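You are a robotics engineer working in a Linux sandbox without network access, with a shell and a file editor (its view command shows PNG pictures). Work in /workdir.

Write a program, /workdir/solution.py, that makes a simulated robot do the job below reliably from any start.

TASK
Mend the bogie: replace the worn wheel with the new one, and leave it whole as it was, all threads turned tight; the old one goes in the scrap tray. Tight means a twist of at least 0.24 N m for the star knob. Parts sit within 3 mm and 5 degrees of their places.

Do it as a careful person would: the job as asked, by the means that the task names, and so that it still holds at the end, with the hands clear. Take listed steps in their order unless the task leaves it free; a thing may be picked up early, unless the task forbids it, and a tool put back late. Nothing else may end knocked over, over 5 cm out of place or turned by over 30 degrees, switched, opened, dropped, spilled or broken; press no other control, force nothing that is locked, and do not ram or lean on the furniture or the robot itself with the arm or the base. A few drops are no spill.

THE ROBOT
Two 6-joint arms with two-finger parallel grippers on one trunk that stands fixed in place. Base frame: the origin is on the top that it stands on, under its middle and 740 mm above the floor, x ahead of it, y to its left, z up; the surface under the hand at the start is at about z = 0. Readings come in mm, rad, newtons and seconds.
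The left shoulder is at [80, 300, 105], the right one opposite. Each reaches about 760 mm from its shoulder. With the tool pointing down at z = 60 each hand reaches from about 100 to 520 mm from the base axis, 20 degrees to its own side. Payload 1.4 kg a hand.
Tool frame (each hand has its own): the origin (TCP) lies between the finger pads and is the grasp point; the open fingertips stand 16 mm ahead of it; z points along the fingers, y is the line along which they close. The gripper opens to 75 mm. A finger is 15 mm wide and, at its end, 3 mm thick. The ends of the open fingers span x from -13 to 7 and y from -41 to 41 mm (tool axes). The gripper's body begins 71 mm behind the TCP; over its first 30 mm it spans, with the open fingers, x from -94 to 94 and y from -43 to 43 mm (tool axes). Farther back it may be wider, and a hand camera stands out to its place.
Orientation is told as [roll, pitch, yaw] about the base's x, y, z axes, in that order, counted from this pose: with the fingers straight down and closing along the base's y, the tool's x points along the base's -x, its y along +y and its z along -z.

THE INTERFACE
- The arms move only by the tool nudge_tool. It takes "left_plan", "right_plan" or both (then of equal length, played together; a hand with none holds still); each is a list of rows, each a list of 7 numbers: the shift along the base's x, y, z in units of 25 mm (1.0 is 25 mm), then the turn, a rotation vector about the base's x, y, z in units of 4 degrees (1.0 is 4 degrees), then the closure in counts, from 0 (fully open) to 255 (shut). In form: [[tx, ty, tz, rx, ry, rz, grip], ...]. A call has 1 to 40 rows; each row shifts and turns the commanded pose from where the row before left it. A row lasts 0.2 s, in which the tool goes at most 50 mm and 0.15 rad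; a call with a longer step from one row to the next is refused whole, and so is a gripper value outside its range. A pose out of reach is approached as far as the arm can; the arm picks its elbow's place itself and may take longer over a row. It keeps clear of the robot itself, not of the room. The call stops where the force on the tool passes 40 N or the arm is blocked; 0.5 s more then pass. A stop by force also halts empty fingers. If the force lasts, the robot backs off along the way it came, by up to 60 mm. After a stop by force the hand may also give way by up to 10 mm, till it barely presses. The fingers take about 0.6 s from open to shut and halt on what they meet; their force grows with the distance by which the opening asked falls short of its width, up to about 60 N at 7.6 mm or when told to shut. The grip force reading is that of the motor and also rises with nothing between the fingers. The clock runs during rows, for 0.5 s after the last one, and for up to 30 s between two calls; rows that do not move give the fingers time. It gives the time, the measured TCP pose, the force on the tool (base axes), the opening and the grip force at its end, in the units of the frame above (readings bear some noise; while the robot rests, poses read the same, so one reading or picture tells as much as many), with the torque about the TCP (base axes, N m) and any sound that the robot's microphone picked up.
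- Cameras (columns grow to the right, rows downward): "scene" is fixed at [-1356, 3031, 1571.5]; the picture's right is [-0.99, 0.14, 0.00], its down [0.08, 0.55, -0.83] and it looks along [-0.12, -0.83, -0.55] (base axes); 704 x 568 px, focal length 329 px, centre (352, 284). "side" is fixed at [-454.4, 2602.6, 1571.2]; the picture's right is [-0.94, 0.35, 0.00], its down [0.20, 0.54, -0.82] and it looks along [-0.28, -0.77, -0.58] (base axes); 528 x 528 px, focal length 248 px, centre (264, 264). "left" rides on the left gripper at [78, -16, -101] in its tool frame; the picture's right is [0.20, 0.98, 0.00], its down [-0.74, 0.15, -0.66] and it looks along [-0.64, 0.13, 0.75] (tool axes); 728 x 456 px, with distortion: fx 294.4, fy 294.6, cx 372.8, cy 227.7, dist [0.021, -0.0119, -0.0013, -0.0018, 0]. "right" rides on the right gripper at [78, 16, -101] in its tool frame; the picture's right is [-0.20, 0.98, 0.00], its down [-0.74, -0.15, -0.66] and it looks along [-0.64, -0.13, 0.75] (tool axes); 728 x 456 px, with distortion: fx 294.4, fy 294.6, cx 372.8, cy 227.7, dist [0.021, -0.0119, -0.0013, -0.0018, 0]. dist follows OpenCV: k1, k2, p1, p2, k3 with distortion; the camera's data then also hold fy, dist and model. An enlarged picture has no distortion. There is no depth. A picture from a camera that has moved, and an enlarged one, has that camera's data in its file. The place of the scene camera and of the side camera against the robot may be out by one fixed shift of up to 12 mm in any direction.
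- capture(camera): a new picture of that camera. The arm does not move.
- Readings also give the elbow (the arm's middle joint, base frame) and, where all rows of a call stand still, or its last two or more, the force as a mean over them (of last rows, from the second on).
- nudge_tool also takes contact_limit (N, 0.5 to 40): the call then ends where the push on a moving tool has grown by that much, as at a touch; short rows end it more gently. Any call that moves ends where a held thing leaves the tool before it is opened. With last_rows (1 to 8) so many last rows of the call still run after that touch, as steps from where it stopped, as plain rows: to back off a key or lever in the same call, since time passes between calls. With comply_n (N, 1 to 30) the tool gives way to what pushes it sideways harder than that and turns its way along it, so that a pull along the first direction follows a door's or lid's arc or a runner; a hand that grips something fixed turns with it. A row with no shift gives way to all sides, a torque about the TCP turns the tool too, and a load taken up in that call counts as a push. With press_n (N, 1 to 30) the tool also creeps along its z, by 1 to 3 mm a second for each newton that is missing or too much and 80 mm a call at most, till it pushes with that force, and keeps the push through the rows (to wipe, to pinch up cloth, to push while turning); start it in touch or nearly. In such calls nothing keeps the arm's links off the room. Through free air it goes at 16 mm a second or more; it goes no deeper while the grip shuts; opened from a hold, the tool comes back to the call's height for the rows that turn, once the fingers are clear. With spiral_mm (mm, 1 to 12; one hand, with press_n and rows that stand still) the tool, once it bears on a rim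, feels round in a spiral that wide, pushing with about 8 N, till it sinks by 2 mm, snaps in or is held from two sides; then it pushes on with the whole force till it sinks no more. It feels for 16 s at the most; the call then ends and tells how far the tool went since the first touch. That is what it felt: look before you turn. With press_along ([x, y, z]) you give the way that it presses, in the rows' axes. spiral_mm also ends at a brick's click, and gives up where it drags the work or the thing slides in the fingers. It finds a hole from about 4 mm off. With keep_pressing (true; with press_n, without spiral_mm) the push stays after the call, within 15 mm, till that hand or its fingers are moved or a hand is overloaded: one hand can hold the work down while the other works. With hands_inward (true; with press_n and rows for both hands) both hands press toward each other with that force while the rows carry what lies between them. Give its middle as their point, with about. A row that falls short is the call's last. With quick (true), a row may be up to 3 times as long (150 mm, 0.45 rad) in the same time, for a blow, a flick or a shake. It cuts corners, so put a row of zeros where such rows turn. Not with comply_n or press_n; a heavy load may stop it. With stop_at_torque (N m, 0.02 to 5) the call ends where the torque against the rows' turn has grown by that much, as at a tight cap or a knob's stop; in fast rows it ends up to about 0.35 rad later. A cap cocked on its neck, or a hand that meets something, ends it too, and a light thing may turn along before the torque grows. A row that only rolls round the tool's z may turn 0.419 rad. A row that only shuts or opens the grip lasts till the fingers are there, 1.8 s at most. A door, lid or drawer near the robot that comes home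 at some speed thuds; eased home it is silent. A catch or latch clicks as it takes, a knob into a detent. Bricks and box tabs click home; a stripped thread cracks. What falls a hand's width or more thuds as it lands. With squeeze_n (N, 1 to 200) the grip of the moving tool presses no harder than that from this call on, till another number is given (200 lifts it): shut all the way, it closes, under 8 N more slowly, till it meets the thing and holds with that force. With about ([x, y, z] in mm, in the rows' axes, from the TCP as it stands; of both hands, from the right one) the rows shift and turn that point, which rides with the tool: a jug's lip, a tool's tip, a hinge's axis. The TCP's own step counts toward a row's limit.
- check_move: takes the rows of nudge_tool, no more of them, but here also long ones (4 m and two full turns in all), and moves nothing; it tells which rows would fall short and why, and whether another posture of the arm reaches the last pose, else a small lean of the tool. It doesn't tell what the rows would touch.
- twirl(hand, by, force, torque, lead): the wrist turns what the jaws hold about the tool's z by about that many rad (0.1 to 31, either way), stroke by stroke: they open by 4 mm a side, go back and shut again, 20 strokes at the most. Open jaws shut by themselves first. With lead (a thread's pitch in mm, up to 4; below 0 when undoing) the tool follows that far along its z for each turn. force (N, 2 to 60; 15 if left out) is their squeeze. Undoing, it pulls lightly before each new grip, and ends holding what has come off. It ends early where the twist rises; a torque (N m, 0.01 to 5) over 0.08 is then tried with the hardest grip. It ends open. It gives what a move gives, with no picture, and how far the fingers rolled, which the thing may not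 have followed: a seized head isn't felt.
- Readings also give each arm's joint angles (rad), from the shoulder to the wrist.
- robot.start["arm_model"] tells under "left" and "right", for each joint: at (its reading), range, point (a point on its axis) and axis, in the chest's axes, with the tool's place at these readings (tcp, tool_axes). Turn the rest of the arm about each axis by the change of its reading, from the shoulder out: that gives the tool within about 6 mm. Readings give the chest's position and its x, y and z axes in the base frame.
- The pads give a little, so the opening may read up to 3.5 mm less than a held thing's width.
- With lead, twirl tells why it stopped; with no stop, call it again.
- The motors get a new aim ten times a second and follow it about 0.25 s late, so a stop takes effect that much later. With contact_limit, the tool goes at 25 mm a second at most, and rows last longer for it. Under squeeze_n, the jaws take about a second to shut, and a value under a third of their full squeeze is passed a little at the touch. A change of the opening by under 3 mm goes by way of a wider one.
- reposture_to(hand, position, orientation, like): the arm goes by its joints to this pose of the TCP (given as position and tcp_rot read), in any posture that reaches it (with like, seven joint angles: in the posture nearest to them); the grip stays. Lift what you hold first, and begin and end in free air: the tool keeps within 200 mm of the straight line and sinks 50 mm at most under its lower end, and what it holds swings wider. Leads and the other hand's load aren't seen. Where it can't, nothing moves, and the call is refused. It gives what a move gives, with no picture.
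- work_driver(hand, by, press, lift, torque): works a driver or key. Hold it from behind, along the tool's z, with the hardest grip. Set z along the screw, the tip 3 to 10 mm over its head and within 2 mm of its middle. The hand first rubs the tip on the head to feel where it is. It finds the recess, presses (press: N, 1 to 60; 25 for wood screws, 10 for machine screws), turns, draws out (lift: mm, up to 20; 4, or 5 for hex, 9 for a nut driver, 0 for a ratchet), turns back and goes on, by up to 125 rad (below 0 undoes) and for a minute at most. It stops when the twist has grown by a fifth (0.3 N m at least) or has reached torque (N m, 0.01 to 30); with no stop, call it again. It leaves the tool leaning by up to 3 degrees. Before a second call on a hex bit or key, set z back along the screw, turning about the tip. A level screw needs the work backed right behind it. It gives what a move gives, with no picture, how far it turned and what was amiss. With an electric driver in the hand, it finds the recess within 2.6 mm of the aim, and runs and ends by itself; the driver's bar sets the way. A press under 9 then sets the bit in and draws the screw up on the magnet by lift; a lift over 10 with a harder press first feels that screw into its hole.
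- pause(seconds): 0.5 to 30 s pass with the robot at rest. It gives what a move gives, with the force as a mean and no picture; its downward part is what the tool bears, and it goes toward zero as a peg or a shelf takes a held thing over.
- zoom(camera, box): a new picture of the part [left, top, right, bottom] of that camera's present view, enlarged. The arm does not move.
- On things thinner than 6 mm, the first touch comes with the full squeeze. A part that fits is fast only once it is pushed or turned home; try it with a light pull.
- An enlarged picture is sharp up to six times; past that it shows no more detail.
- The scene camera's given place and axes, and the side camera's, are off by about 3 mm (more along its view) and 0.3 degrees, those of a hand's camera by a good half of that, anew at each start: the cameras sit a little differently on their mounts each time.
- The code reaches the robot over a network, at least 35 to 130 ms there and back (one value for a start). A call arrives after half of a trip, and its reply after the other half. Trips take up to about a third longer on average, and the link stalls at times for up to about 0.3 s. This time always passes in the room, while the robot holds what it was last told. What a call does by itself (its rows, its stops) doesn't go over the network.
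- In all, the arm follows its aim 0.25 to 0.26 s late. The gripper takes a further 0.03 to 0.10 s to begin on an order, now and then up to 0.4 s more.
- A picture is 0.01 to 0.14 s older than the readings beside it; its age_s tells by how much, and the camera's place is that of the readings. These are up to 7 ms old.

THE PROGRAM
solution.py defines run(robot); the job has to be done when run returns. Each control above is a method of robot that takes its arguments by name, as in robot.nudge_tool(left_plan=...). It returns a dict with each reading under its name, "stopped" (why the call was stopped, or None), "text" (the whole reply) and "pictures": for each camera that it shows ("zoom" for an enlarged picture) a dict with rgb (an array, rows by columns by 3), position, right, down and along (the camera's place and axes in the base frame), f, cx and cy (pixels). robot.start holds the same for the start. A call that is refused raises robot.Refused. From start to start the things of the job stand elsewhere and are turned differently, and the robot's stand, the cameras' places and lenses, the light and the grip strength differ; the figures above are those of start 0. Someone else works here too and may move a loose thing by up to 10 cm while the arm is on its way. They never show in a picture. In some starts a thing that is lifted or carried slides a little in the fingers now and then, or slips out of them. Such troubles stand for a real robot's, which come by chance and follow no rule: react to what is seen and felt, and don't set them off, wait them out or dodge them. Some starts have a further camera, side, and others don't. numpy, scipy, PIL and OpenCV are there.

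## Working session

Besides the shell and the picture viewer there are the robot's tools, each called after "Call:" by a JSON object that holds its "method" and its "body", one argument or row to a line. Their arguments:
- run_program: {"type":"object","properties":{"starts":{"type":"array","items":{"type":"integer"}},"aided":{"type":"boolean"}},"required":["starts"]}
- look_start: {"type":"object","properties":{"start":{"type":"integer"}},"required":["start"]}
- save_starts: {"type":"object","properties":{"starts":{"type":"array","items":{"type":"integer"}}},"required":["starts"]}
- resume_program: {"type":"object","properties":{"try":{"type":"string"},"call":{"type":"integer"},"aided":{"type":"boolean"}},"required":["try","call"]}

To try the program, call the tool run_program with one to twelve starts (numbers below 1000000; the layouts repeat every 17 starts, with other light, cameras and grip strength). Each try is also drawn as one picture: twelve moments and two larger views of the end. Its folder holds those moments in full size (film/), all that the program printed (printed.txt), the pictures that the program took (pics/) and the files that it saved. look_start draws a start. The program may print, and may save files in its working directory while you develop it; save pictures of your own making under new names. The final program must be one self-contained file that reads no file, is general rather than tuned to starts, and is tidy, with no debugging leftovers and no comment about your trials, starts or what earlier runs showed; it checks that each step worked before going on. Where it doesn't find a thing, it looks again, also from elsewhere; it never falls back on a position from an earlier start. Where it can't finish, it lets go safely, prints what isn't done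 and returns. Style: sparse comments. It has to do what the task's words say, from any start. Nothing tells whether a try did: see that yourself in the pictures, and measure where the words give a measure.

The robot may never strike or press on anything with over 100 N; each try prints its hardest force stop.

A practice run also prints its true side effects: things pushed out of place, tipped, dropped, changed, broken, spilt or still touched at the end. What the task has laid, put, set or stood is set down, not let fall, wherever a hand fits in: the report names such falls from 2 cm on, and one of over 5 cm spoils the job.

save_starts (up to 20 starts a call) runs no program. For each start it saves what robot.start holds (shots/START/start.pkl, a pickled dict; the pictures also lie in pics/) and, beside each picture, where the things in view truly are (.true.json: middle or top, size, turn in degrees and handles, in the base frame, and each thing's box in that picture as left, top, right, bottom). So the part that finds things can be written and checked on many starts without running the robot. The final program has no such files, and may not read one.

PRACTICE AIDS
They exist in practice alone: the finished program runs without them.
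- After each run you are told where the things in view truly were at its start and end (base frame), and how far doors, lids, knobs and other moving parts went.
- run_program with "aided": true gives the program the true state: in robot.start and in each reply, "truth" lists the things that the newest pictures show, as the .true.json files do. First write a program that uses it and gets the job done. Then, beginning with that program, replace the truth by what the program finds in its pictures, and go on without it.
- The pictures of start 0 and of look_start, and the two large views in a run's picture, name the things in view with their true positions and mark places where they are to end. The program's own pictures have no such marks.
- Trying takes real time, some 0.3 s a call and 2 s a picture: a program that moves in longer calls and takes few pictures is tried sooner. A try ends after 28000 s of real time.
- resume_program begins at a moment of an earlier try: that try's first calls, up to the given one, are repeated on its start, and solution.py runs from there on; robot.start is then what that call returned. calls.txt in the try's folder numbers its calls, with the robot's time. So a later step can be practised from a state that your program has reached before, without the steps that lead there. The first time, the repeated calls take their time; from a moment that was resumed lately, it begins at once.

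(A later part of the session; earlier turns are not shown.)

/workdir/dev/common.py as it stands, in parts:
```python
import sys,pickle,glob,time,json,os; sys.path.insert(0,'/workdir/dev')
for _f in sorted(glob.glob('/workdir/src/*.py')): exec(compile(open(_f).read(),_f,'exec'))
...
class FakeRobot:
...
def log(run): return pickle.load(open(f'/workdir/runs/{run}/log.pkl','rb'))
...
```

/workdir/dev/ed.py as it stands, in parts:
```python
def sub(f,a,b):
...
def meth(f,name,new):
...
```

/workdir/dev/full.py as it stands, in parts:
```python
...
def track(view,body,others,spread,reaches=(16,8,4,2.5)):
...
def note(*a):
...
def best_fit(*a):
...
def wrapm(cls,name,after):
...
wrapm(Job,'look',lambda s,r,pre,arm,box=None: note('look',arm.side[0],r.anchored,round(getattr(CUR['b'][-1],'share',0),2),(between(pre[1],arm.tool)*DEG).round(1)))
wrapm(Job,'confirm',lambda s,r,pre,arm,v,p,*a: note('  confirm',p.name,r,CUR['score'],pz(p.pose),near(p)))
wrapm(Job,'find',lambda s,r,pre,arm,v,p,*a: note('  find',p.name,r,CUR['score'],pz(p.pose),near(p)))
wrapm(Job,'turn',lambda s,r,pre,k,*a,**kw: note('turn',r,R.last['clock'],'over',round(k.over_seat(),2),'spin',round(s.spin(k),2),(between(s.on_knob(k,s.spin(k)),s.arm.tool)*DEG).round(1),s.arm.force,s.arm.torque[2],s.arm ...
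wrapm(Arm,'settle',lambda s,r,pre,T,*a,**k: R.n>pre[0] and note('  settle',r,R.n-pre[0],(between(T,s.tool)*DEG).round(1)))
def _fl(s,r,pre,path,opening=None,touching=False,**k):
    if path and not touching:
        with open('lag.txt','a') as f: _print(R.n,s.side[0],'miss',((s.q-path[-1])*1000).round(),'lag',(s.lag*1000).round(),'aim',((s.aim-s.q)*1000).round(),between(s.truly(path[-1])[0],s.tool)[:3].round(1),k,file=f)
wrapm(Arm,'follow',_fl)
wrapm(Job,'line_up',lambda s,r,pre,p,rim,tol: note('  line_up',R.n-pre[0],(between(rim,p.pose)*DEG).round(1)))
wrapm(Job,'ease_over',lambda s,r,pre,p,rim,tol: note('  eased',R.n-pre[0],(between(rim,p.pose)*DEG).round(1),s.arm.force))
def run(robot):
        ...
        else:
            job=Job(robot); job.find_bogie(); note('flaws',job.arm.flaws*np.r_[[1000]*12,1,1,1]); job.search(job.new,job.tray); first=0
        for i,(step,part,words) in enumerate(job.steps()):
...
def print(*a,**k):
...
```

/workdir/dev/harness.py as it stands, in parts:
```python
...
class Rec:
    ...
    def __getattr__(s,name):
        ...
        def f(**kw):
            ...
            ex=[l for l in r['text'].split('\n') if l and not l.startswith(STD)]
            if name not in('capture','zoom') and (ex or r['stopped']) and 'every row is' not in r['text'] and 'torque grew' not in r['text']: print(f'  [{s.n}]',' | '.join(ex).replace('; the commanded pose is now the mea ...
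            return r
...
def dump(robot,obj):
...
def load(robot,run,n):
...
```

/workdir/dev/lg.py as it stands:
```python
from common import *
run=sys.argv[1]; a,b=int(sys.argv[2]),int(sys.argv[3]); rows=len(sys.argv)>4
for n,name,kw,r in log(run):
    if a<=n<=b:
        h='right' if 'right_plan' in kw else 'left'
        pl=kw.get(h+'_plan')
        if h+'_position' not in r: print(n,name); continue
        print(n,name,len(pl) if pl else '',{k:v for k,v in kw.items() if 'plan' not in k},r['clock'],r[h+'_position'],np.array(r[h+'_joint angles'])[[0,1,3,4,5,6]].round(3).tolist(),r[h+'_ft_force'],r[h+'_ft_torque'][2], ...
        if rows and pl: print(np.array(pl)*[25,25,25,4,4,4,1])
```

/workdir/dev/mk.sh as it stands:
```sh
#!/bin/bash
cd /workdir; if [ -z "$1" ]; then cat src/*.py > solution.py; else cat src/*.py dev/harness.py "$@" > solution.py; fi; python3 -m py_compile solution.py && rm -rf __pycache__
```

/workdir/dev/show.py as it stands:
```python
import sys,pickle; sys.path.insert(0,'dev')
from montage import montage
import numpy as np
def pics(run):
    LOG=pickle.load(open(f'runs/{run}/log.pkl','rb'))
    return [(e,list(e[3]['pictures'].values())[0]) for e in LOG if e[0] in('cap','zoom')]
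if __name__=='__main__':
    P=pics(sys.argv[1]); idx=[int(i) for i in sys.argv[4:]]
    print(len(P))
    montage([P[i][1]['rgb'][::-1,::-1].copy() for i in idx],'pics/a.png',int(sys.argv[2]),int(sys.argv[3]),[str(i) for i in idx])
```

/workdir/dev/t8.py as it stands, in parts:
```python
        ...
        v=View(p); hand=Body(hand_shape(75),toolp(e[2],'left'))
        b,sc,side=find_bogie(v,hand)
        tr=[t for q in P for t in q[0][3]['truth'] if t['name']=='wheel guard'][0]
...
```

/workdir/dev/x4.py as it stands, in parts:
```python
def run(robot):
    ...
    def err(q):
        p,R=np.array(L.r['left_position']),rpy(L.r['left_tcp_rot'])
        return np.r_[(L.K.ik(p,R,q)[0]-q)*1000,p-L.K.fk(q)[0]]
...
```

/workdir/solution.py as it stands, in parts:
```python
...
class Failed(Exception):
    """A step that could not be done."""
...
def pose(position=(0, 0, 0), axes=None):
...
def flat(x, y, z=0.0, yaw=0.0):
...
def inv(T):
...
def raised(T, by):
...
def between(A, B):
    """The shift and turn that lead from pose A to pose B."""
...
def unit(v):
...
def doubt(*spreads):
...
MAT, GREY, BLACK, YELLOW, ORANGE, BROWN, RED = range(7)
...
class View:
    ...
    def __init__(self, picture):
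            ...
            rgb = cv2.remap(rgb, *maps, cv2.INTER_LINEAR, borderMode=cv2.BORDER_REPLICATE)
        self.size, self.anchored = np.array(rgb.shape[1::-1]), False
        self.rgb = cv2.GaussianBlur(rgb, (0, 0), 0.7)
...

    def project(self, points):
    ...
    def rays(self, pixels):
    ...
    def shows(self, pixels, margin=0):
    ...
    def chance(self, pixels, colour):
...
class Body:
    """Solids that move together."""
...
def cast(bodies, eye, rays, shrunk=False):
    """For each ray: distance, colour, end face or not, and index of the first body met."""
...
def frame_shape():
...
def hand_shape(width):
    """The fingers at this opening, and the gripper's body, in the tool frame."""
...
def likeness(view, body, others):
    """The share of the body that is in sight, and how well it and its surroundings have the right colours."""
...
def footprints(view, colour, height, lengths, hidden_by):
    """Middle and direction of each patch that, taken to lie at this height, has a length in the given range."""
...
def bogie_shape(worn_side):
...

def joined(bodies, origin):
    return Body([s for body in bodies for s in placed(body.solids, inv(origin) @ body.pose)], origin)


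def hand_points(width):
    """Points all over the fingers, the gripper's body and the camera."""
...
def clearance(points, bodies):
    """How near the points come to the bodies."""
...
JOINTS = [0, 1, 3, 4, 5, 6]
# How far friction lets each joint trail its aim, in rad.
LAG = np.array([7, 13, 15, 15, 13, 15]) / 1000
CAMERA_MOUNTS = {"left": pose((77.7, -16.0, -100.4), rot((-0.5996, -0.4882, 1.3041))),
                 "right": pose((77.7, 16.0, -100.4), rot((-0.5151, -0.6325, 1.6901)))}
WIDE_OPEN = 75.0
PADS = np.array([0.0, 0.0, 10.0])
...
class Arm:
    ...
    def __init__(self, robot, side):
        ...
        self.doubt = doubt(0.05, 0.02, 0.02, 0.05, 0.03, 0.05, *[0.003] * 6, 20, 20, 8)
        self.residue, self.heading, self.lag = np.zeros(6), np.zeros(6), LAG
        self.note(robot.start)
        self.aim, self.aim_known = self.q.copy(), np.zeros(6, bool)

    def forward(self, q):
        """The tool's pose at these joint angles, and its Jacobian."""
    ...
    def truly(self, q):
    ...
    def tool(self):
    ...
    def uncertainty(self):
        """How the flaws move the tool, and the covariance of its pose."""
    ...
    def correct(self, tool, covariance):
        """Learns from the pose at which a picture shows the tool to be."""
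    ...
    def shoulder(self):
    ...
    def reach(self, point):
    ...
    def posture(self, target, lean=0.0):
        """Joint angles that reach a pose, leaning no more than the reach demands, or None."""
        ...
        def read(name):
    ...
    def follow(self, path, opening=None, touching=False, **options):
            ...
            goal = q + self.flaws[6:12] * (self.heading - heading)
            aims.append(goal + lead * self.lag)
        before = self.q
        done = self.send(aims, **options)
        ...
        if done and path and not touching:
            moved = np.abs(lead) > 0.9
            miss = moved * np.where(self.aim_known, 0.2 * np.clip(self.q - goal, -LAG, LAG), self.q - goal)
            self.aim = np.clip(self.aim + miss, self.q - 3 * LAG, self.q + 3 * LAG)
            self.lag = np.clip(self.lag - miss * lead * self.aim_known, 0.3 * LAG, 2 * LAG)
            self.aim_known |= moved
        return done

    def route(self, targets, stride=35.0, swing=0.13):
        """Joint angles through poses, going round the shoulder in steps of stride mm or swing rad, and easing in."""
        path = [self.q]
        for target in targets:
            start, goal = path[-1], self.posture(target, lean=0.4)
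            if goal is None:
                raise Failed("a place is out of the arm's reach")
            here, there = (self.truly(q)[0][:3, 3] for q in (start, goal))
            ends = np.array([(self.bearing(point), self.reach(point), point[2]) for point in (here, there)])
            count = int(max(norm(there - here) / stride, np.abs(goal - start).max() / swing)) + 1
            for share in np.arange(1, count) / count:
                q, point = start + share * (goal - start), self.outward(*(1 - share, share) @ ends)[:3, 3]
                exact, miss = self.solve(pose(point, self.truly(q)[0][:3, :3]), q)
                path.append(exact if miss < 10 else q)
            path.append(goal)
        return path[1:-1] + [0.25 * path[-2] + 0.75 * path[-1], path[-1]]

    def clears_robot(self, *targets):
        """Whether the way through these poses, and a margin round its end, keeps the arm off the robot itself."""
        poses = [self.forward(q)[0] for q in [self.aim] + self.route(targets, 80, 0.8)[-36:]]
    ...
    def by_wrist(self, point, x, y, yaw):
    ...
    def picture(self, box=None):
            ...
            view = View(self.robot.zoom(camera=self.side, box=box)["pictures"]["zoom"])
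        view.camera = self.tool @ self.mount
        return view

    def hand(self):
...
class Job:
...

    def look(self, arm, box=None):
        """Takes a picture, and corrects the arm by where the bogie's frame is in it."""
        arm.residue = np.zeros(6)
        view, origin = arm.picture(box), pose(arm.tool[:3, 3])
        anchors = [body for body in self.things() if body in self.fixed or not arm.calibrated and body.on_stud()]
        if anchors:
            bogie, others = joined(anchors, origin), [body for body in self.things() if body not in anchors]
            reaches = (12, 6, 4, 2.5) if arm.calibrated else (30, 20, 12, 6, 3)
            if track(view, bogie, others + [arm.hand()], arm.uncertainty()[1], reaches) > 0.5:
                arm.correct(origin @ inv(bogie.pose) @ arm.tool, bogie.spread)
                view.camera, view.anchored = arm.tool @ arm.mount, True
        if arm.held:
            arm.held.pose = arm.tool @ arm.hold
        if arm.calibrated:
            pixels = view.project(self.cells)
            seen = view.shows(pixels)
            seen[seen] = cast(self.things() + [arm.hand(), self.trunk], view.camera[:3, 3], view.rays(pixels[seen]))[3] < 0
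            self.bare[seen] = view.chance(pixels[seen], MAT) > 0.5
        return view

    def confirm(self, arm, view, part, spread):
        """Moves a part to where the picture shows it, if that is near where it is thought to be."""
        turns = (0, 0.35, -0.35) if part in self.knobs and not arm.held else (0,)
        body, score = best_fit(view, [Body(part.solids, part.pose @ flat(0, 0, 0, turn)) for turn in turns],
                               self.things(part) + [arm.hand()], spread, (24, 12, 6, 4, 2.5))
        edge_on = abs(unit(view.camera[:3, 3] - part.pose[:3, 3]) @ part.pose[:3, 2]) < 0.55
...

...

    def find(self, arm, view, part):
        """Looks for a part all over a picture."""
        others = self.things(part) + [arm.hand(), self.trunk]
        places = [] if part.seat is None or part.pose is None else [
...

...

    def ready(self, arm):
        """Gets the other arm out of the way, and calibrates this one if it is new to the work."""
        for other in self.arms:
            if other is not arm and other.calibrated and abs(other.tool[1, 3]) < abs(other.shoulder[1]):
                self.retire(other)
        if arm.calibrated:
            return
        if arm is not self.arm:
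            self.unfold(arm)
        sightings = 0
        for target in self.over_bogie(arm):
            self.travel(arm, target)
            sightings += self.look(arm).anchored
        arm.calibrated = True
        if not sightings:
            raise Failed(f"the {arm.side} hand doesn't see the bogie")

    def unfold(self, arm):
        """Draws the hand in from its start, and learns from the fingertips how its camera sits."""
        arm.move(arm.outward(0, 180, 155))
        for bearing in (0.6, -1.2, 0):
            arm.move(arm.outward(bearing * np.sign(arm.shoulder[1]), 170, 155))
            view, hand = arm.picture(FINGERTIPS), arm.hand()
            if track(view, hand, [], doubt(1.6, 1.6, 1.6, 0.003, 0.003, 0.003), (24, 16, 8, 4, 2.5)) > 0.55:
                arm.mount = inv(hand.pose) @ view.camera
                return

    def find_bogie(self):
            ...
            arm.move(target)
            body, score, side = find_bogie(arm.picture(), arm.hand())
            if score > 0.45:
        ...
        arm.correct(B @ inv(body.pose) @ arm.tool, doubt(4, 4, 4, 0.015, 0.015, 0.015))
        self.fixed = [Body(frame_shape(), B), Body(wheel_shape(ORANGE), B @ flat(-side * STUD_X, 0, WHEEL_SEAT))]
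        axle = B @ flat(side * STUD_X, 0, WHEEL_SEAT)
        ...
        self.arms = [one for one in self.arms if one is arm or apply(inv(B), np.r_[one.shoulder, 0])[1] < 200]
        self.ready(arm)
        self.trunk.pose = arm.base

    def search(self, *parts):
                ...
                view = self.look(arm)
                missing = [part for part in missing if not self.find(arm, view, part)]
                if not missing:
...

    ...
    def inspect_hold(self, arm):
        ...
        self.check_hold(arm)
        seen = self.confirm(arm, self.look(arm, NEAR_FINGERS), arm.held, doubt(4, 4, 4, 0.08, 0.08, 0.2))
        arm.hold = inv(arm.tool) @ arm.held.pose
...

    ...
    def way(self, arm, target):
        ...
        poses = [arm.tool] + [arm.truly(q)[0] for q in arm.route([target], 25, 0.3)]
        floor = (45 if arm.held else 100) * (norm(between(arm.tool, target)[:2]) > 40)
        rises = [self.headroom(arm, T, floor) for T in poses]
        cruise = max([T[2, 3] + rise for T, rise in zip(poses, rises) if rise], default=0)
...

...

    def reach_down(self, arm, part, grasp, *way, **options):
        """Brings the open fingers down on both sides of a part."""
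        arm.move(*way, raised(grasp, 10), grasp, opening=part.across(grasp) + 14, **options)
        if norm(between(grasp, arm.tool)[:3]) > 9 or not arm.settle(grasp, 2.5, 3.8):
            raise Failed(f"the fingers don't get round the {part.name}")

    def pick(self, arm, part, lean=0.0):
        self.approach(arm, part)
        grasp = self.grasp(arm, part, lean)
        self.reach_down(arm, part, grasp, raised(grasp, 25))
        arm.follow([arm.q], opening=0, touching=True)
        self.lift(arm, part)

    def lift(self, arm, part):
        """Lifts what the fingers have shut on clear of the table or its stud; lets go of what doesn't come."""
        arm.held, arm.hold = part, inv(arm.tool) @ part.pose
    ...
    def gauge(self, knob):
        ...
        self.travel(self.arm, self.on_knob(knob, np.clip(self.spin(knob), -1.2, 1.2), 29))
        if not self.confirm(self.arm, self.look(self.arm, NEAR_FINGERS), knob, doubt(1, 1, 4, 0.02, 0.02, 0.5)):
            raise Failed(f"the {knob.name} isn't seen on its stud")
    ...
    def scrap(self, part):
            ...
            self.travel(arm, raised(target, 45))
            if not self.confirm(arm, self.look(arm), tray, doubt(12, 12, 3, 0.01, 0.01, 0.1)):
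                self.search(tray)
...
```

View /workdir/pics/a.png

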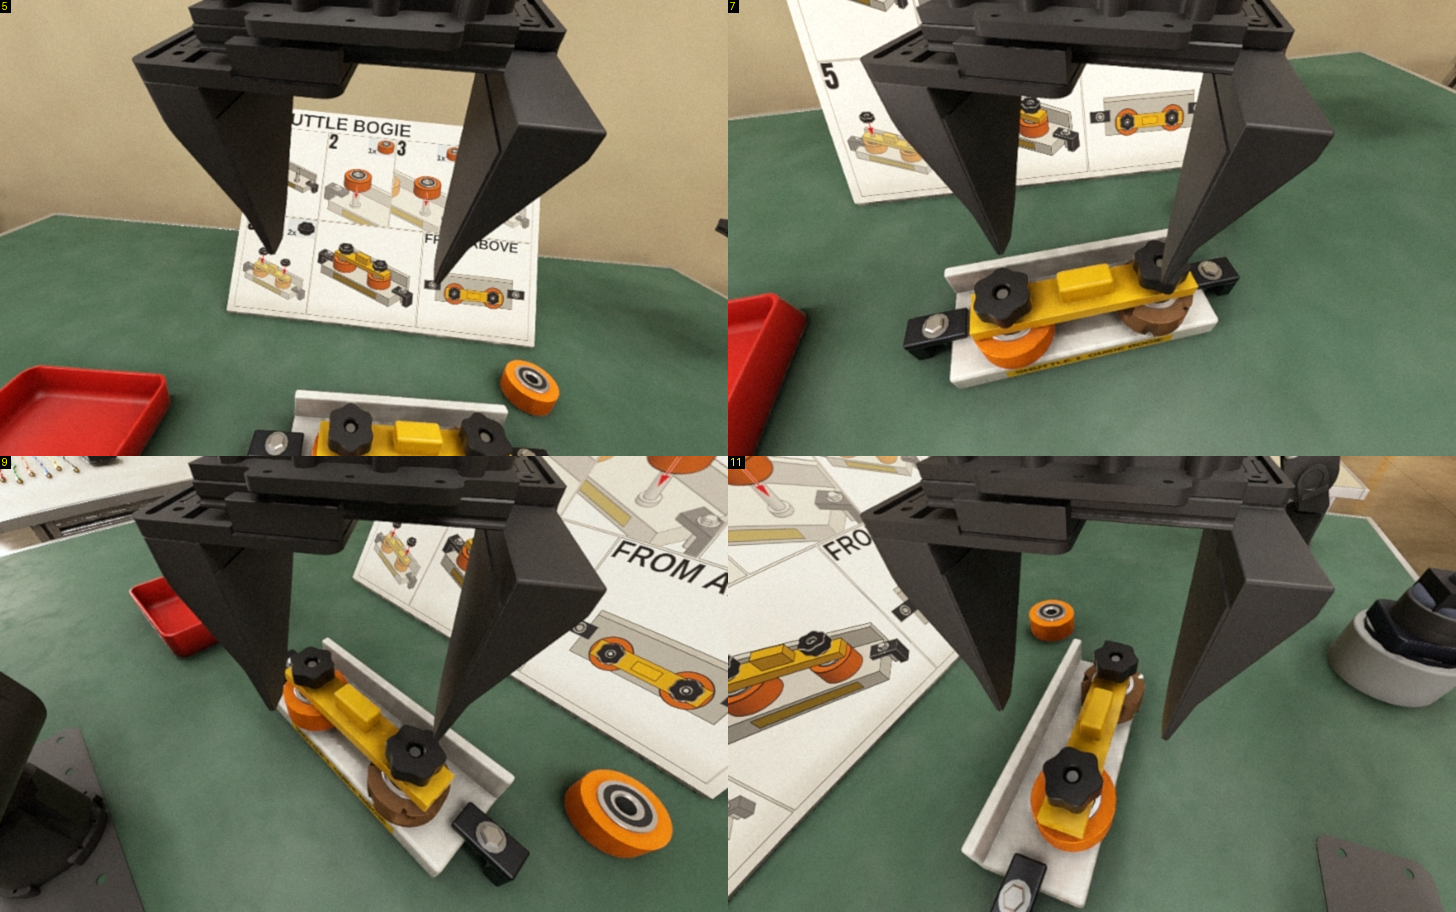

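```bash
cd /workdir && export OMP_NUM_THREADS=1; for x in "026_start2 65" "026_start2 84" "026_start9 274" "026_start13 23" "026_start13 28" "026_start13 86" "026_start13 209"; do set -- $x; python3 dev/lg.py $1 $2 $2; grep "^$2 " runs/$1/lag.txt; done; python3 dev/lg.py 026_start2 138 165; for r in 026_start0 026_start2 026_start9 026_start13; do grep quick runs/$r/lag.txt | grep True | sed 's/.*\] \[/[/; s/{.*//' | tr -d '[]' | awk '{h=sqrt($1*$1+$2*$2); n++; if(h>3)a++; if(h>5)b++; if($3>4||$3<-4)c++} END{print n,a,b,c}'; done
```

```text
65 nudge_tool 14 {'quick': True} 172.0 [442.8, 97.0, 93.7] [0.52, 0.675, 1.025, 1.388, 1.41, -1.196] [5.1, -2.7, 5.0] 0.05 47.5 
65 l miss [ -0. -14. -14.  38.  -0.  -2.] lag [ 3. 22. 25. 24.  8. 15.] aim [  4. -14.  35. -45.  -8. -13.] [-5.2  3.1  9.2] {'quick': True}
84 nudge_tool 14 {'quick': True} 229.3 [441.3, 94.3, 94.4] [0.527, 0.668, 1.033, 1.377, 1.41, -1.187] [5.4, -2.1, 5.6] -0.02 48.2 
84 l miss [  5. -29.  16.  13.   2.   3.] lag [ 3. 23. 22. 23.  9. 17.] aim [  1.  -1.  14. -33. -11. -18.] [-6.4  1.6  8.3] {'quick': True}
274 nudge_tool 18 {'quick': True} 476.4 [252.9, 154.9, 96.4] [0.492, -0.157, 2.079, 1.25, 1.595, 1.948] [-1.1, 1.4, 14.2] 0.0 47.3 
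274 l miss [  2. -22. -26.  59.   3.   1.] lag [ 4. 13. 26. 27. 10. 12.] aim [  4.  31.  45. -45.  10.  12.] [-5.9  3.2 11.1] {'quick': True}
23 nudge_tool 11 {'quick': True} 38.0 [235.0, 248.8, 227.6] [0.243, -0.408, 1.723, 1.459, 1.538, 0.044] [0.0, -1.2, -2.7] -0.03 75.1 
23 l miss [  2.  -7.   0.  -6. -12.  -0.] lag [ 6. 11. 20. 15. 11. 10.] aim [ -7.  -7. -21.  18.  -3.  11.] [-0.1 -2.3  1.5] {'quick': True}
28 capture
86 nudge_tool 10 {'quick': True} 166.3 [214.2, 112.0, 76.0] [1.009, -0.131, 2.133, 1.183, 1.513, -2.016] [-1.4, -0.4, 4.7] 0.02 48.1 
86 l miss [-12.  28.  13. -36. -36. -42.] lag [10. 17. 22. 24. 21. 25.] aim [-1. -6. 14.  6.  9.  9.] [  0.2  -6.7 -10.6] {'quick': True}
209 nudge_tool 5 {} 412.6 [91.2, 530.3, 43.3] [-1.271, 0.007, 2.152, 1.042, 1.553, -1.211] [0.5, -1.2, 15.2] -0.07 45.2 
209 l miss [  7. -23. -23.  66.   7.   3.] lag [ 8. 22. 24. 24. 12. 10.] aim [ -1.  39.  40. -45. -14. -12.] [-1.1 -6.7 11.6] {}
138 check_move
139 nudge_tool 26 {'quick': False} 359.7 [677.1, 91.9, 66.8] [0.323, 1.107, 0.546, 0.667, 1.56, 0.005] [-4.8, 1.3, -1.0] -0.04 50.4 
140 capture
141 check_move
142 nudge_tool 7 {'quick': False} 362.8 [672.0, 94.1, 60.1] [0.321, 1.107, 0.557, 0.688, 1.559, 0.005] [6.4, -2.3, -0.1] 0.03 50.4 
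143 capture
144 nudge_tool 7 {'quick': False} 365.5 [671.7, 95.4, 27.0] [0.319, 1.098, 0.698, 0.565, 1.555, 0.005] [4.3, -2.0, -1.3] 0.03 50.4 
145 zoom
146 nudge_tool 3 {} 367.1 [675.7, 94.6, 25.8] [0.318, 1.089, 0.737, 0.511, 1.559, 0.005] [5.1, -1.5, 1.2] 0.02 50.4 
147 nudge_tool 4 {} 368.8 [677.7, 92.3, 62.3] [0.321, 1.119, 0.538, 0.668, 1.559, 0.005] [-9.7, 3.2, -1.0] 0.0 65.5 
148 zoom
149 check_move
150 check_move
151 check_move
152 nudge_tool 40 {'quick': True} 379.4 [18.9, 119.7, 67.6] [1.569, -0.302, 2.311, 1.07, 1.545, 1.002] [0.1, 0.5, 1.1] -0.01 65.5 
153 nudge_tool 1 {'quick': True} 380.2 [18.4, 115.2, 59.1] [1.571, -0.298, 2.342, 1.012, 1.545, 1.002] [0.0, 0.4, 2.0] -0.02 65.5 
154 zoom
155 capture
156 check_move
157 check_move
158 check_move
159 nudge_tool 7 {'quick': True} 384.1 [22.8, 109.7, 63.8] [1.548, -0.312, 2.332, 1.007, 1.543, 1.004] [-0.4, -1.3, 1.9] -0.07 65.5 
160 zoom
161 check_move
162 check_move
163 check_move
164 nudge_tool 5 {} 386.8 [20.4, 111.1, 28.5] [1.559, -0.255, 2.438, 0.859, 1.541, 1.007] [-0.1, -0.4, 1.8] -0.07 65.5 
165 nudge_tool 2 {} 388.1 [20.6, 109.7, 28.5] [1.559, -0.255, 2.438, 0.853, 1.541, 1.007] [0.6, 0.4, 0.0] -0.02 51.4 
57 7 2 1
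80 12 3 13
64 17 7 6
69 22 11 11
```

```bash
cd /workdir && export OMP_NUM_THREADS=1; cat > dev/fr.py <<'E'
from common import *
# true commanded joints vs measured, until first stop
D=[]
for run in sorted(glob.glob('runs/02[046]_start*')):
    run=run[5:]; s=int(run.split('start')[1])
    if not os.path.exists(f'shots/{s}/start.pkl') or not os.path.exists(f'runs/{run}/log.pkl'): continue
    arm=Arm(FakeRobot(s),'left'); C=arm.forward(arm.q)[0]; c=arm.q.copy()
    for n,name,kw,r in log(run):
        if name!='nudge_tool' or 'left_plan' not in kw: continue
        q0=arm.q; cs=[c]
        for rw in kw['left_plan']:
            C=shifted(C,np.array(rw[:3])*25,np.radians(np.array(rw[3:6])*4)); c=arm.solve(C,c,arm.forward)[0]; cs.append(c)
        arm.note(r)
        if r['stopped'] or 'out of reach' in r['text'] or 'would meet' in r['text']: break
        D.append(dict(run=run,n=n,q0=q0,q=arm.q,cs=np.array(cs),grip=rw[6],quick=kw.get('quick'),F=arm.force))
    print(run,n,flush=True)
pickle.dump(D,open('dev/fr.pkl','wb'))
E
python3 dev/fr.py; cat > dev/fr2.py <<'E'
from common import *
D=pickle.load(open('dev/fr.pkl','rb'))
for run in sorted({d['run'] for d in D}):
    E=[d for d in D if d['run']==run and d['grip']<250 and norm(d['F'])<9]
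    out=''
    for j in range(6):
        e={1:[],-1:[]}
        for d in E:
            c=d['cs'][:,j]; k=min(len(c),4); dd=np.diff(c[-k:])
            if abs(dd.sum())>0.045 and (np.sign(dd[np.abs(dd)>1e-3])==np.sign(dd.sum())).all(): e[np.sign(dd.sum())].append((c[-1]-d['q'][j])*1000)
        out+=' | '+' '.join(f'{np.median(e[s]):4.0f}±{np.std(e[s]):<2.0f}' if e[s] else '   -   ' for s in (1,-1))
    print(f'{run:12}',out)
E
python3 dev/fr2.py
```

```text
020_start0 237
020_start2 149
020_start3 147
020_start8 125
024_start0 136
024_start2 134
024_start3 202
024_start8 271
026_start0 150
026_start13 334
026_start2 311
026_start9 293
020_start0    |    9±3    -8±9  |   10±3    -2±9  |   11±5   -23±4  |   14±2   -18±5  |   17±0     -    |   19±6   -14±0 
020_start2    |   -4±0   -10±0  |    -     -24±7  |   21±10  -20±5  |   18±4   -21±7  |    -       -    |   20±2   -14±0 
020_start3    |    9±0    -7±0  |   20±0   -12±4  |   12±4   -25±5  |   18±5   -15±3  |    -       -    |   13±0   -15±0 
020_start8    |   13±0   -13±0  |    -     -15±3  |   16±4   -17±3  |   12±1   -20±3  |    -       -    |   18±1   -16±1 
024_start0    |    9±4    -6±7  |    7±8   -19±8  |   12±4   -18±3  |   16±3   -15±3  |   18±0     -    |   25±7   -15±0 
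024_start2    |   -3±0   -10±0  |   17±0   -19±2  |   20±5   -26±8  |   26±8   -24±5  |    -       -    |   17±1   -15±0 
024_start3    |   10±0    -9±0  |   10±4   -19±5  |   26±6    -9±5  |    7±2   -22±4  |    -       -    |   13±0    -9±0 
024_start8    |   18±0   -13±0  |   21±2   -16±6  |   15±3   -21±3  |   16±4   -20±5  |    -     -18±0  |   15±1   -16±2 
026_start0    |   -2±0   -11±0  |    -     -17±8  |   14±4   -20±8  |   20±6   -17±4  |    -       -    |    -       -   
026_start13   |   13±7    -2±2  |   15±2   -12±9  |   15±3   -23±4  |   16±6   -20±5  |    -     -19±0  |    6±0    -6±0 
026_start2    |   -3±0   -17±0  |   13±3   -18±4  |   17±7   -19±9  |   19±6   -20±9  |   18±0     -    |    -       -   
026_start9    |   11±0    -0±0  |    9±4   -13±6  |   16±5   -13±7  |   14±6   -24±7  |    -       -    |    -       -   
```

```bash
cd /workdir && export OMP_NUM_THREADS=1; cat > dev/fr3.py <<'E'
from common import *
from scipy.optimize import least_squares
D=[d for d in pickle.load(open('dev/fr.pkl','rb')) if (d['grip']<250 or len(d['cs'])<4 or not d['quick'] and len(d['cs'])>9 and len(d['cs'])<30) and norm(d['F'])<12]
arm=Arm(FakeRobot(0),'left'); runs=sorted({d['run'] for d in D})
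for d in D:
    T,J=arm.forward(d['q']); M=np.eye(6); M[3:,3:]=T[:3,:3]; d['M']=np.linalg.solve(J,M); d['r']=runs.index(d['run'])
    w=apply(T,(0,0,-130))-T[:3,3]; d['g']=(J[2]+np.cross(J[3:].T,w)[:,2])/300; d['J']=J
N=41; CS=np.array([np.vstack([d['cs'],np.tile(d['cs'][-1],(N-len(d['cs']),1))]) for d in D]); Q0=np.array([d['q0'] for d in D]); Q=np.array([d['q'] for d in D]); M=np.array([d['M'] for d in D]); G=np.array([d['g'] for d in D]); RI=np.array([d['r'] for d in D]); JJ=np.array([d['J'] for d in D])
print(len(D),G.mean(0),G.std(0))
def res(p,mode):
    a,b,k=p[:6],p[6:12]*(mode>0),p[12:18]*(mode>1); off=p[18:].reshape(-1,7); o=np.einsum('nij,nj->ni',M,off[RI,:6]*[1,1,1,1e-3,1e-3,1e-3])
    L=(a+b*np.abs(G))/1000*(1+0.02*off[RI,6:]*(mode>2)); q=Q0.copy()
    for i in range(1,N): c=CS[:,i]+o-k*G/1000; q=np.clip(q,c-L,c+L)
    return np.r_[((Q-q)*1000).ravel(),p[6:]*0.1]
for mode in (0,1,2,3):
    s=least_squares(res,np.r_[LAG*1000,np.zeros(12+7*len(runs))],args=(mode,),loss='soft_l1',f_scale=3,max_nfev=25)
    r=s.fun[:Q.size].reshape(-1,6); x=np.einsum('nij,nj->ni',JJ,r/1000)
    print(mode,'a',s.x[:6],'b',s.x[6:12],'k',s.x[12:18]); print('  p50',np.percentile(np.abs(r),50,0),'p90',np.percentile(np.abs(r),90,0),'xy p50/90',np.percentile(norm(x[:,:2]),[50,90]),'z',np.percentile(abs(x[:,2]),[50,90]))
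for run,o in zip(runs,s.x[18:].reshape(-1,7)):
    st=FakeRobot(int(run.split('start')[1])).start; print(run,o,np.array(st['left_position'])+o[:3],st['left_tcp_rot'])
qk=np.array([bool(d['quick']) for d in D]); sg=np.sign(CS[:,-1]-Q)
for m in (qk,~qk): print('overshoot',np.mean((r*sg)[m],0),np.percentile(np.abs(r[m]),90,0))
E
python3 dev/fr3.py
```

```text
1190 [ 0.   -0.86 -0.76  0.07  0.02  0.  ] [0.   0.28 0.09 0.09 0.09 0.  ]
0 a [ 6.61 17.25 17.13 18.   11.48 14.43] b [ 0. -0. -0.  0.  0.  0.] k [ 0. -0.  0.  0.  0.  0.]
  p50 [1.69 2.53 2.63 2.88 1.84 1.89] p90 [ 5.9  12.61  8.96  8.97  5.58  7.4 ] xy p50/90 [1.23 2.89] z [0.91 3.62]
1 a [ 6.52 -2.13 24.1  18.98 12.66 14.46] b [  0.    22.96  -9.   -10.3  -14.57 -28.06] k [ 0.  0. -0. -0.  0. -0.]
  p50 [1.7  1.95 2.45 2.87 1.81 1.86] p90 [5.86 7.67 8.84 8.73 5.78 7.46] xy p50/90 [1.18 2.78] z [0.76 2.41]
2 a [ 6.59 -0.91 16.35 17.63 12.1  14.51] b [  0.    21.45   2.62  -3.1    2.81 -22.29] k [ 0.    2.05  5.4  -2.74 16.05 19.38]
  p50 [1.7  1.88 2.27 2.7  1.68 1.83] p90 [5.77 7.23 8.21 8.52 5.49 7.4 ] xy p50/90 [1.09 2.45] z [0.58 2.02]
3 a [ 6.37 -0.57 16.41 17.16 11.83 14.01] b [  0.    20.55   1.89  -2.9    1.81 -15.71] k [-0.    1.95  5.54 -2.11 15.2  12.91]
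  p50 [1.7  1.99 2.16 2.67 1.59 1.82] p90 [5.71 7.26 8.39 8.14 5.59 7.34] xy p50/90 [1.08 2.42] z [0.59 2.1 ]
020_start0 [-1.1   0.1   0.2  -2.09 -1.38 -0.41  3.92] [397.3 293.3 113.3] [-0.014, 0.009, 0.009]
020_start2 [1.01 0.09 0.22 1.18 2.84 0.95 0.65] [399.41 294.19 103.92] [-0.012, 0.007, 0.011]
020_start3 [-0.6   0.24  0.01 -0.24 -0.81  2.91 -0.63] [396.6  294.14 112.61] [-0.014, 0.011, 0.005]
020_start8 [ 0.21 -0.33  0.34  1.18  0.34  2.11 -2.06] [398.21 292.67 106.34] [-0.012, 0.009, 0.005]
024_start0 [ 0.88  0.54 -0.18 -0.04  1.6   1.34 -2.33] [399.28 293.74 112.92] [-0.014, 0.009, 0.009]
024_start2 [-0.96 -0.6   0.51  3.96 -0.61  3.42  4.19] [397.44 293.5  104.21] [-0.012, 0.007, 0.011]
024_start3 [ 1.56 -1.03  1.45 -0.38  0.01  1.93 -1.73] [398.76 292.87 114.05] [-0.014, 0.011, 0.005]
024_start8 [-0.01  0.53  0.74 -0.07 -0.9   1.86  3.23] [397.99 293.53 106.74] [-0.012, 0.009, 0.005]
026_start0 [-0.08 -0.33  0.27 -0.7   0.32 -0.05 -2.95] [398.32 292.87 113.37] [-0.014, 0.009, 0.009]
026_start13 [-1.11 -0.38  0.56 -0.95  0.71 -2.21  3.43] [387.29 219.12 139.96] [-0.014, 0.006, -0.009]
026_start2 [ 0.4  -0.9  -0.08 -1.3  -0.97  1.76  2.85] [398.8  293.2  103.62] [-0.012, 0.007, 0.011]
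026_start9 [ 0.31  1.46  1.36 -3.46 -0.01  0.3   1.43] [307.81 295.46 134.36] [-0.016, 0.005, 0.009]
overshoot [-1.09 -0.41 -0.02  0.06  0.14 -0.29] [7.13 7.73 8.93 8.41 5.49 8.31]
overshoot [-0.65 -0.61 -0.58 -1.06 -0.55 -0.74] [4.78 6.39 7.28 7.91 5.62 6.14]
```

```bash
cd /workdir && export OMP_NUM_THREADS=1
cat > /tmp/e4.py <<'E'
import sys; sys.path.insert(0,'/workdir/dev')
from ed import *
sub(D,'''# How far friction lets each joint trail its aim, in rad.
LAG = np.array([7, 13, 15, 15, 13, 15]) / 1000
''','''# How far each joint trails its aim by friction and sags by weight, in rad; the second at a lever of 300 mm.
LAG, SAG = np.array([[6.5, 20.5, 18, 17.5, 12, 14.5], [0, 2, 4, 0, 0, 0]]) / 1000
''')
sub(D,"self.residue, self.heading, self.lag = np.zeros(6), np.zeros(6), LAG","self.residue, self.heading = np.zeros(6), np.zeros(6)")
sub(D,'''        self.aim, self.aim_known = self.q.copy(), np.zeros(6, bool)

''','''        # After a stop the commanded pose is unsure, and is averaged from where the next moves end.
        self.aim, self.moves_since_stop = self.q.copy(), np.full(6, np.inf)

''')
sub(D,"self.aim, self.aim_known = self.q.copy(), np.zeros(6, bool)\n                return False","self.aim, self.moves_since_stop = self.q.copy(), np.zeros(6)\n                return False")
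sub(D,'''            aims.append(goal + lead * self.lag)
''','''            lever = self.reach(apply(self.truly(q)[0], (0, 0, -130))) - 20
            aims.append(goal + (lead * LAG - SAG) * (1, lever / 300, 1, 1, 1, 1))
''')
sub(D,'''            miss = moved * np.where(self.aim_known, 0.2 * np.clip(self.q - goal, -LAG, LAG), self.q - goal)
            self.aim = np.clip(self.aim + miss, self.q - 3 * LAG, self.q + 3 * LAG)
            self.lag = np.clip(self.lag - miss * lead * self.aim_known, 0.3 * LAG, 2 * LAG)
            self.aim_known |= moved
''','''            self.moves_since_stop += moved
            self.aim += moved * (self.q - goal) / np.maximum(self.moves_since_stop, 1)
''')
sub(D,"            moved = np.abs(lead) > 0.9\n","            moved = (np.abs(lead) > 0.9) & (np.abs(self.q - before) > 0.01)\n")
meth(D,'route','''
    def route(self, targets, stride=35.0, swing=0.13):
        """Joint angles through poses, straight but for skirting the shoulder, in steps of stride mm or swing rad."""
        path = [self.q]
        for target in targets:
            start, goal = path[-1], self.posture(target, lean=0.4)
            if goal is None:
                raise Failed("a place is out of the arm's reach")
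            here, there = (self.truly(q)[0][:3, 3] for q in (start, goal))
            nearest = min(self.reach(here), self.reach(there), 200)
            count = int(max(norm(there - here) / stride, np.abs(goal - start).max() / swing)) + 1
            for share in np.arange(1, count) / count:
                q, point = start + share * (goal - start), here + share * (there - here)
                point[:2] = self.shoulder + max(self.reach(point), nearest) * unit(point[:2] - self.shoulder)
                straight, miss = self.solve(pose(point, self.truly(q)[0][:3, :3]), q)
                path.append(straight if miss < 10 else q)
            path.append(goal)
        return path[1:-1] + [0.25 * path[-2] + 0.75 * path[-1], path[-1]]
''')
sub(D,'''        view.camera = self.tool @ self.mount
        return view
''','''        return self.locate(view)

    def locate(self, view):
        view.camera, view.hand = self.tool @ self.mount, Body(hand_shape(self.width), self.tool)
        return view
''')
meth(D,'hand','')
sub(V,"self.size, self.anchored = np.array(rgb.shape[1::-1]), False","self.size, self.hand, self.anchored = np.array(rgb.shape[1::-1]), None, False")
meth(S,'find_bogie','''
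def worn_side(views, place):
    return max((-1, 1), key=lambda side: sum(likeness(view, Body(bogie_shape(side), place), [view.hand])[1]
                                             for view in views))


def find_bogie(view):
    """The whole bogie in a picture, and its score."""
    shape, spread = bogie_shape(0), doubt(40, 40, 30, 0.07, 0.07, 0.3)
    guesses = [Body(shape, flat(*middle, 0, yaw + flip))
               for middle, yaw in footprints(view, YELLOW, 62, (60, 230), [view.hand]) for flip in (0, np.pi)]
    body, _ = best_fit(view, guesses, [view.hand], spread, (30, 20, 12, 6))
    guesses = [Body(bogie_shape(worn_side([view], body.pose)), body.pose)] if body else []
    return best_fit(view, guesses, [view.hand], spread, (12, 6, 4, 2.5))
''')
sub(S,"\n\n\n\ndef joined","\n\n\ndef joined")
meth(J,'look','''
    def look(self, arm, box=None):
        """Takes a picture, and corrects the arm by where the bogie's frame is in it."""
        arm.residue = np.zeros(6)
        view, origin = arm.picture(box), pose(arm.tool[:3, 3])
        bogie, others = joined(self.fixed, origin), self.things()[len(self.fixed):]
        reaches = (12, 6, 4, 2.5) if arm.calibrated else (30, 20, 12, 6, 3)
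        if track(view, bogie, others + [view.hand], arm.uncertainty()[1], reaches) > 0.5:
            arm.correct(origin @ inv(bogie.pose) @ arm.tool, bogie.spread)
            arm.locate(view).anchored = True
        if arm.held:
            arm.held.pose = arm.tool @ arm.hold
        if arm.calibrated or view.anchored:
            pixels, bodies = view.project(self.cells), self.things() + [view.hand, self.trunk]
            seen = view.shows(pixels)
            seen[seen] = cast(bodies, view.camera[:3, 3], view.rays(pixels[seen]))[3] < 0
            self.bare[seen] = view.chance(pixels[seen], MAT) > 0.5
        return view
''')
sub(J,"def confirm(self, arm, view, part, spread):","def confirm(self, arm, part, spread, box=NEAR_FINGERS):")
sub(J,'''        """Moves a part to where the picture shows it, if that is near where it is thought to be."""
''','''        """Moves a part to where a new picture shows it, if that is near where it is thought to be."""
        view = self.look(arm, box)
''')
sub(J,"self.things(part) + [arm.hand()], spread","self.things(part) + [view.hand], spread")
sub(J,"def find(self, arm, view, part):","def find(self, view, part):")
sub(J,"self.things(part) + [arm.hand(), self.trunk]","self.things(part) + [view.hand, self.trunk]")
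sub(J,"self.find(arm, view, part)","self.find(view, part)")
s=open('/workdir/'+J).read().replace('self.look(arm, NEAR_FINGERS), ','').replace('self.look(self.arm, NEAR_FINGERS), ',''); open('/workdir/'+J,'w').write(s)
sub(J,"self.confirm(arm, self.look(arm), tray, doubt(12, 12, 3, 0.01, 0.01, 0.1))","self.confirm(arm, tray, doubt(12, 12, 3, 0.01, 0.01, 0.1), None)")
meth(J,'ready','''
    def ready(self, arm):
        """Gets the other arm out of the way, and calibrates this one if it is new to the work."""
        for other in self.arms:
            if other is not arm and other.calibrated and abs(other.tool[1, 3]) < abs(other.shoulder[1]):
                self.retire(other)
        if not arm.calibrated:
            self.unfold(arm)
            self.calibrate(arm)

    def calibrate(self, arm):
        """Learns an arm's flaws from three close views of the bogie, and gives these."""
        views = []
        for target in self.over_bogie(arm):
            self.travel(arm, target)
            views.append(self.look(arm))
        arm.calibrated = True
        if not any(view.anchored for view in views):
            raise Failed(f"the {arm.side} hand doesn't see the bogie")
        return views
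''')
sub(J,'''            view, hand = arm.picture(FINGERTIPS), arm.hand()
            if track(view, hand, [],''','''            view = arm.picture(FINGERTIPS)
            if track(view, view.hand, [],''')
sub(J,"inv(hand.pose) @ view.camera","inv(view.hand.pose) @ view.camera")
sub(J,"body, score, side = find_bogie(arm.picture(), arm.hand())","body, score = find_bogie(arm.picture())")
sub(J,'''        self.fixed = [Body(frame_shape(), B),''','''        self.fixed = [Body(body.solids, B)]
        side = worn_side(self.calibrate(arm), B)
        self.fixed = [Body(frame_shape(), B),''')
sub(J,'''        self.ready(arm)
        self.trunk.pose = arm.base''','''        self.trunk.pose = arm.base''')
sub(J,'''        floor = (45 if arm.held else 100) * (norm(between(arm.tool, target)[:2]) > 40)
''','''        floor = (45 if arm.held else 105) * (norm(between(arm.tool, target) * (1, 1, 0, 0, 0, 80)) > 40)
''')
meth(J,'reach_down','''
    def reach_down(self, arm, part, grasp, *way, **options):
        """Brings the fingers down on both sides of a part, as wide open as the room allows."""
        across = part.across(grasp)
        room = clearance(apply(grasp, hand_points(across + 14)), self.things(part))
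        opening = min(across + np.clip(room + 7, 13, 22), WIDE_OPEN)
        arm.move(*way, raised(grasp, 10), grasp, opening=opening, **options)
        for _ in range(3):
            if norm(between(grasp, arm.tool)[:3]) < 7 and arm.settle(grasp):
                return
            arm.move(raised(grasp, 20))
            arm.settle(raised(grasp, 20))
            arm.move(grasp, stride=5)
        raise Failed(f"the fingers don't get round the {part.name}")
''')
meth(D,'settle','''
    def settle(self, target):
        """Works off what friction has left of the way, and tells whether the pads are there."""
        target = self.truly(self.route([target])[-1])[0]
        for _ in range(4):
            miss, turn = apply(target, PADS) - apply(self.tool, PADS), between(self.tool, target)[3:]
            if abs(miss[2]) > 3.5 or norm(miss[:2]) > 4 or norm(turn[:2]) > 0.035:
                self.move(target)
            elif norm(miss[:2]) > 2.5 or abs(turn[2]) > 0.04:
                self.follow([self.q + self.by_wrist(PADS, *miss[:2], turn[2])])
            else:
                return True
        return False
''')
sub('dev/full.py',"lambda s,r,pre,arm,v,p,*a: note('  confirm'","lambda s,r,pre,arm,p,*a: note('  confirm'")
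sub('dev/full.py',"lambda s,r,pre,arm,v,p,*a: note('  find'","lambda s,r,pre,v,p,*a: note('  find'")
sub('dev/full.py',"'lag',(s.lag*1000).round(),","")
sub('dev/full.py',"R.n>pre[0] and note('  settle'","R.n>pre[0] and note('  settle'")
sub('dev/full.py',"wrapm(Job,'line_up'","wrapm(Job,'reach_down',lambda s,r,pre,*a,**k: R.n>pre[0]+2 and note('  reach_down',R.n-pre[0]))\nwrapm(Job,'line_up'")
sub('dev/harness.py',"name not in('capture','zoom')","name not in('capture','zoom','check_move')")
sub('dev/t8.py',"b,sc,side=find_bogie(v,hand)","v.hand=hand; b,sc=find_bogie(v); side=b and worn_side([v],b.pose)")
E
python3 /tmp/e4.py && dev/mk.sh dev/full.py && grep -n 'hand()\|\.lag\b' src/*.py dev/full.py; python3 -m pyflakes solution.py 2>&1 | head; python3 dev/t8.py 0 1
```

```text
python3.13: No module named pyflakes
0 -  0.47/1/5/3.9  0.55/1/11/3.6  -  0.23/1/18/4.0  0.78/1/11/3.6  0.78/1/4/3.8  -
```

Call:
{"method": "run_program", "body": {
  "starts": [0,2,4,5],
  "aided": true
}}

```text
start 0: the program ran to its end; ended at 726 s after 356 calls; force stops 0; side effects: none; picture: runs/027_start0/film.png
truly, at the start (base frame, mm): scrap tray top [259.0, 480.0, 4.0], turned -90.0 degrees; leaflet middle [536.0, 202.0, 133.0], turned -93.0 degrees; scrap tray middle [259.0, 480.0, 18.0], turned -90.0 degrees
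truly, at the end (base frame, mm): wheel middle [259.0, 248.0, 38.0], turned -90.0 degrees; wheel middle [259.0, 152.0, 38.0], turned 47.0 degrees; wheel guard middle [259.0, 201.0, 65.0], turned -91.0 degrees; star knob middle [259.0, 248.0, 70.0], turned -148.0 degrees; star knob middle [259.0, 152.0, 70.0], turned 151.0 degrees; worn wheel middle [256.0, 480.0, 17.0], turned -31.0 degrees; scrap tray top [259.0, 480.0, 4.0], turned -90.0 degrees; scrap tray middle [259.0, 480.0, 18.0], turned -90.0 degrees; leaflet middle [536.0, 202.0, 133.0], turned -93.0 degrees
  [72] left : row 1 (row 1: the arm can't take that pose from this posture; short by 0.0 mm and 0.052 rad)
done
real 961 cpu 45

start 2: the program ran to its end; ended at 592 s after 325 calls; force stops 0; side effects: none; picture: runs/027_start2/film.png
truly, at the start (base frame, mm): wheel middle [448.0, 91.0, 38.0], turned 180.0 degrees; wheel middle [25.0, 109.0, 13.0], turned -112.0 degrees; wheel guard middle [400.0, 91.0, 65.0], turned -180.0 degrees; star knob middle [448.0, 91.0, 70.0], turned -180.0 degrees; star knob middle [352.0, 91.0, 70.0], turned -180.0 degrees; worn wheel middle [352.0, 91.0, 38.0], turned 180.0 degrees; scrap tray top [680.0, 91.0, 4.0], turned -180.0 degrees; leaflet middle [427.0, -123.0, 133.0], turned -171.0 degrees; scrap tray middle [680.0, 91.0, 18.0], turned -180.0 degrees
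truly, at the end (base frame, mm): wheel middle [448.0, 91.0, 38.0], turned 180.0 degrees; wheel middle [352.0, 91.0, 38.0], turned -102.0 degrees; wheel guard middle [400.0, 90.0, 65.0], turned 180.0 degrees; star knob middle [448.0, 91.0, 78.0], turned -73.0 degrees; star knob middle [336.0, 173.0, 9.0], turned -74.0 degrees; worn wheel middle [686.0, 89.0, 17.0], turned -163.0 degrees; scrap tray top [684.0, 90.0, 4.0], turned -180.0 degrees; leaflet middle [427.0, -123.0, 133.0], turned -171.0 degrees
Trying again: the fingers don't get round the right knob.
Trying again: the fingers don't get round the right knob.
Trying again: the fingers don't get round the right knob.
Trying again: the fingers don't get round the right knob.
Trying again: the fingers don't get round the right knob.
FAILED the fingers don't get round the right knob 323
real 790 cpu 45

start 4: the program ran to its end; ended at 476 s after 250 calls; force stops 0; side effects: none; picture: runs/027_start4/film.png
truly, at the start (base frame, mm): wheel middle [430.0, 199.0, 13.0], turned 34.0 degrees; scrap tray top [309.0, 430.0, 4.0], turned -90.0 degrees; scrap tray middle [309.0, 430.0, 18.0], turned -90.0 degrees; leaflet middle [638.0, 241.0, 133.0], turned -83.0 degrees
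truly, at the end (base frame, mm): wheel middle [309.0, 198.0, 38.0], turned -90.0 degrees; wheel middle [309.0, 102.0, 38.0], turned 26.0 degrees; wheel guard middle [310.0, 150.0, 65.0], turned -90.0 degrees; star knob middle [227.0, 202.0, 9.0], turned 115.0 degrees; star knob middle [229.0, 84.0, 9.0], turned -11.0 degrees; scrap tray middle [309.0, 430.0, 18.0], turned -90.0 degrees
  [56] left : row 1 (row 1: the arm can't take that pose from this posture; short by 0.0 mm and 0.052 rad)
  [57] left : row 1 (row 1: joint 6 at its end (1 is at the shoulder); short by 7.0 mm and 0.052 rad)
Trying again: the fingers don't get round the left knob.
Trying again: the fingers don't get round the left knob.
Trying again: the fingers don't get round the left knob.
Trying again: the fingers don't get round the left knob.
Trying again: the fingers don't get round the left knob.
FAILED the fingers don't get round the left knob 248
real 638 cpu 39

start 5: the program ran to its end; ended at 768 s after 383 calls; force stops 0; side effects: none; picture: runs/027_start5/film.png
truly, at the start (base frame, mm): scrap tray middle [259.0, 430.0, 18.0], turned -90.0 degrees; leaflet middle [577.0, 137.0, 133.0], turned -91.0 degrees
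truly, at the end (base frame, mm): wheel middle [259.0, 198.0, 38.0], turned -90.0 degrees; wheel middle [260.0, 102.0, 38.0], turned 30.0 degrees; wheel guard middle [207.0, 84.0, 13.0], turned -98.0 degrees; star knob middle [179.0, 169.0, 9.0], turned 122.0 degrees; star knob middle [49.0, 106.0, 9.0], turned -18.0 degrees; scrap tray middle [259.0, 430.0, 18.0], turned -90.0 degrees; leaflet middle [577.0, 137.0, 133.0], turned -91.0 degrees
  [194] stopped in row 15 (left hand): the held thing left the tool
Trying again: the guard isn't in the fingers.
Trying again: the hand can't get to where the guard is or has to go.
Trying again: the hand can't get to where the guard is or has to go.
Trying again: the hand can't get to where the guard is or has to go.
Trying again: the hand can't get to where the guard is or has to go.
FAILED the hand can't get to where the guard is or has to go 381
real 969 cpu 102
```

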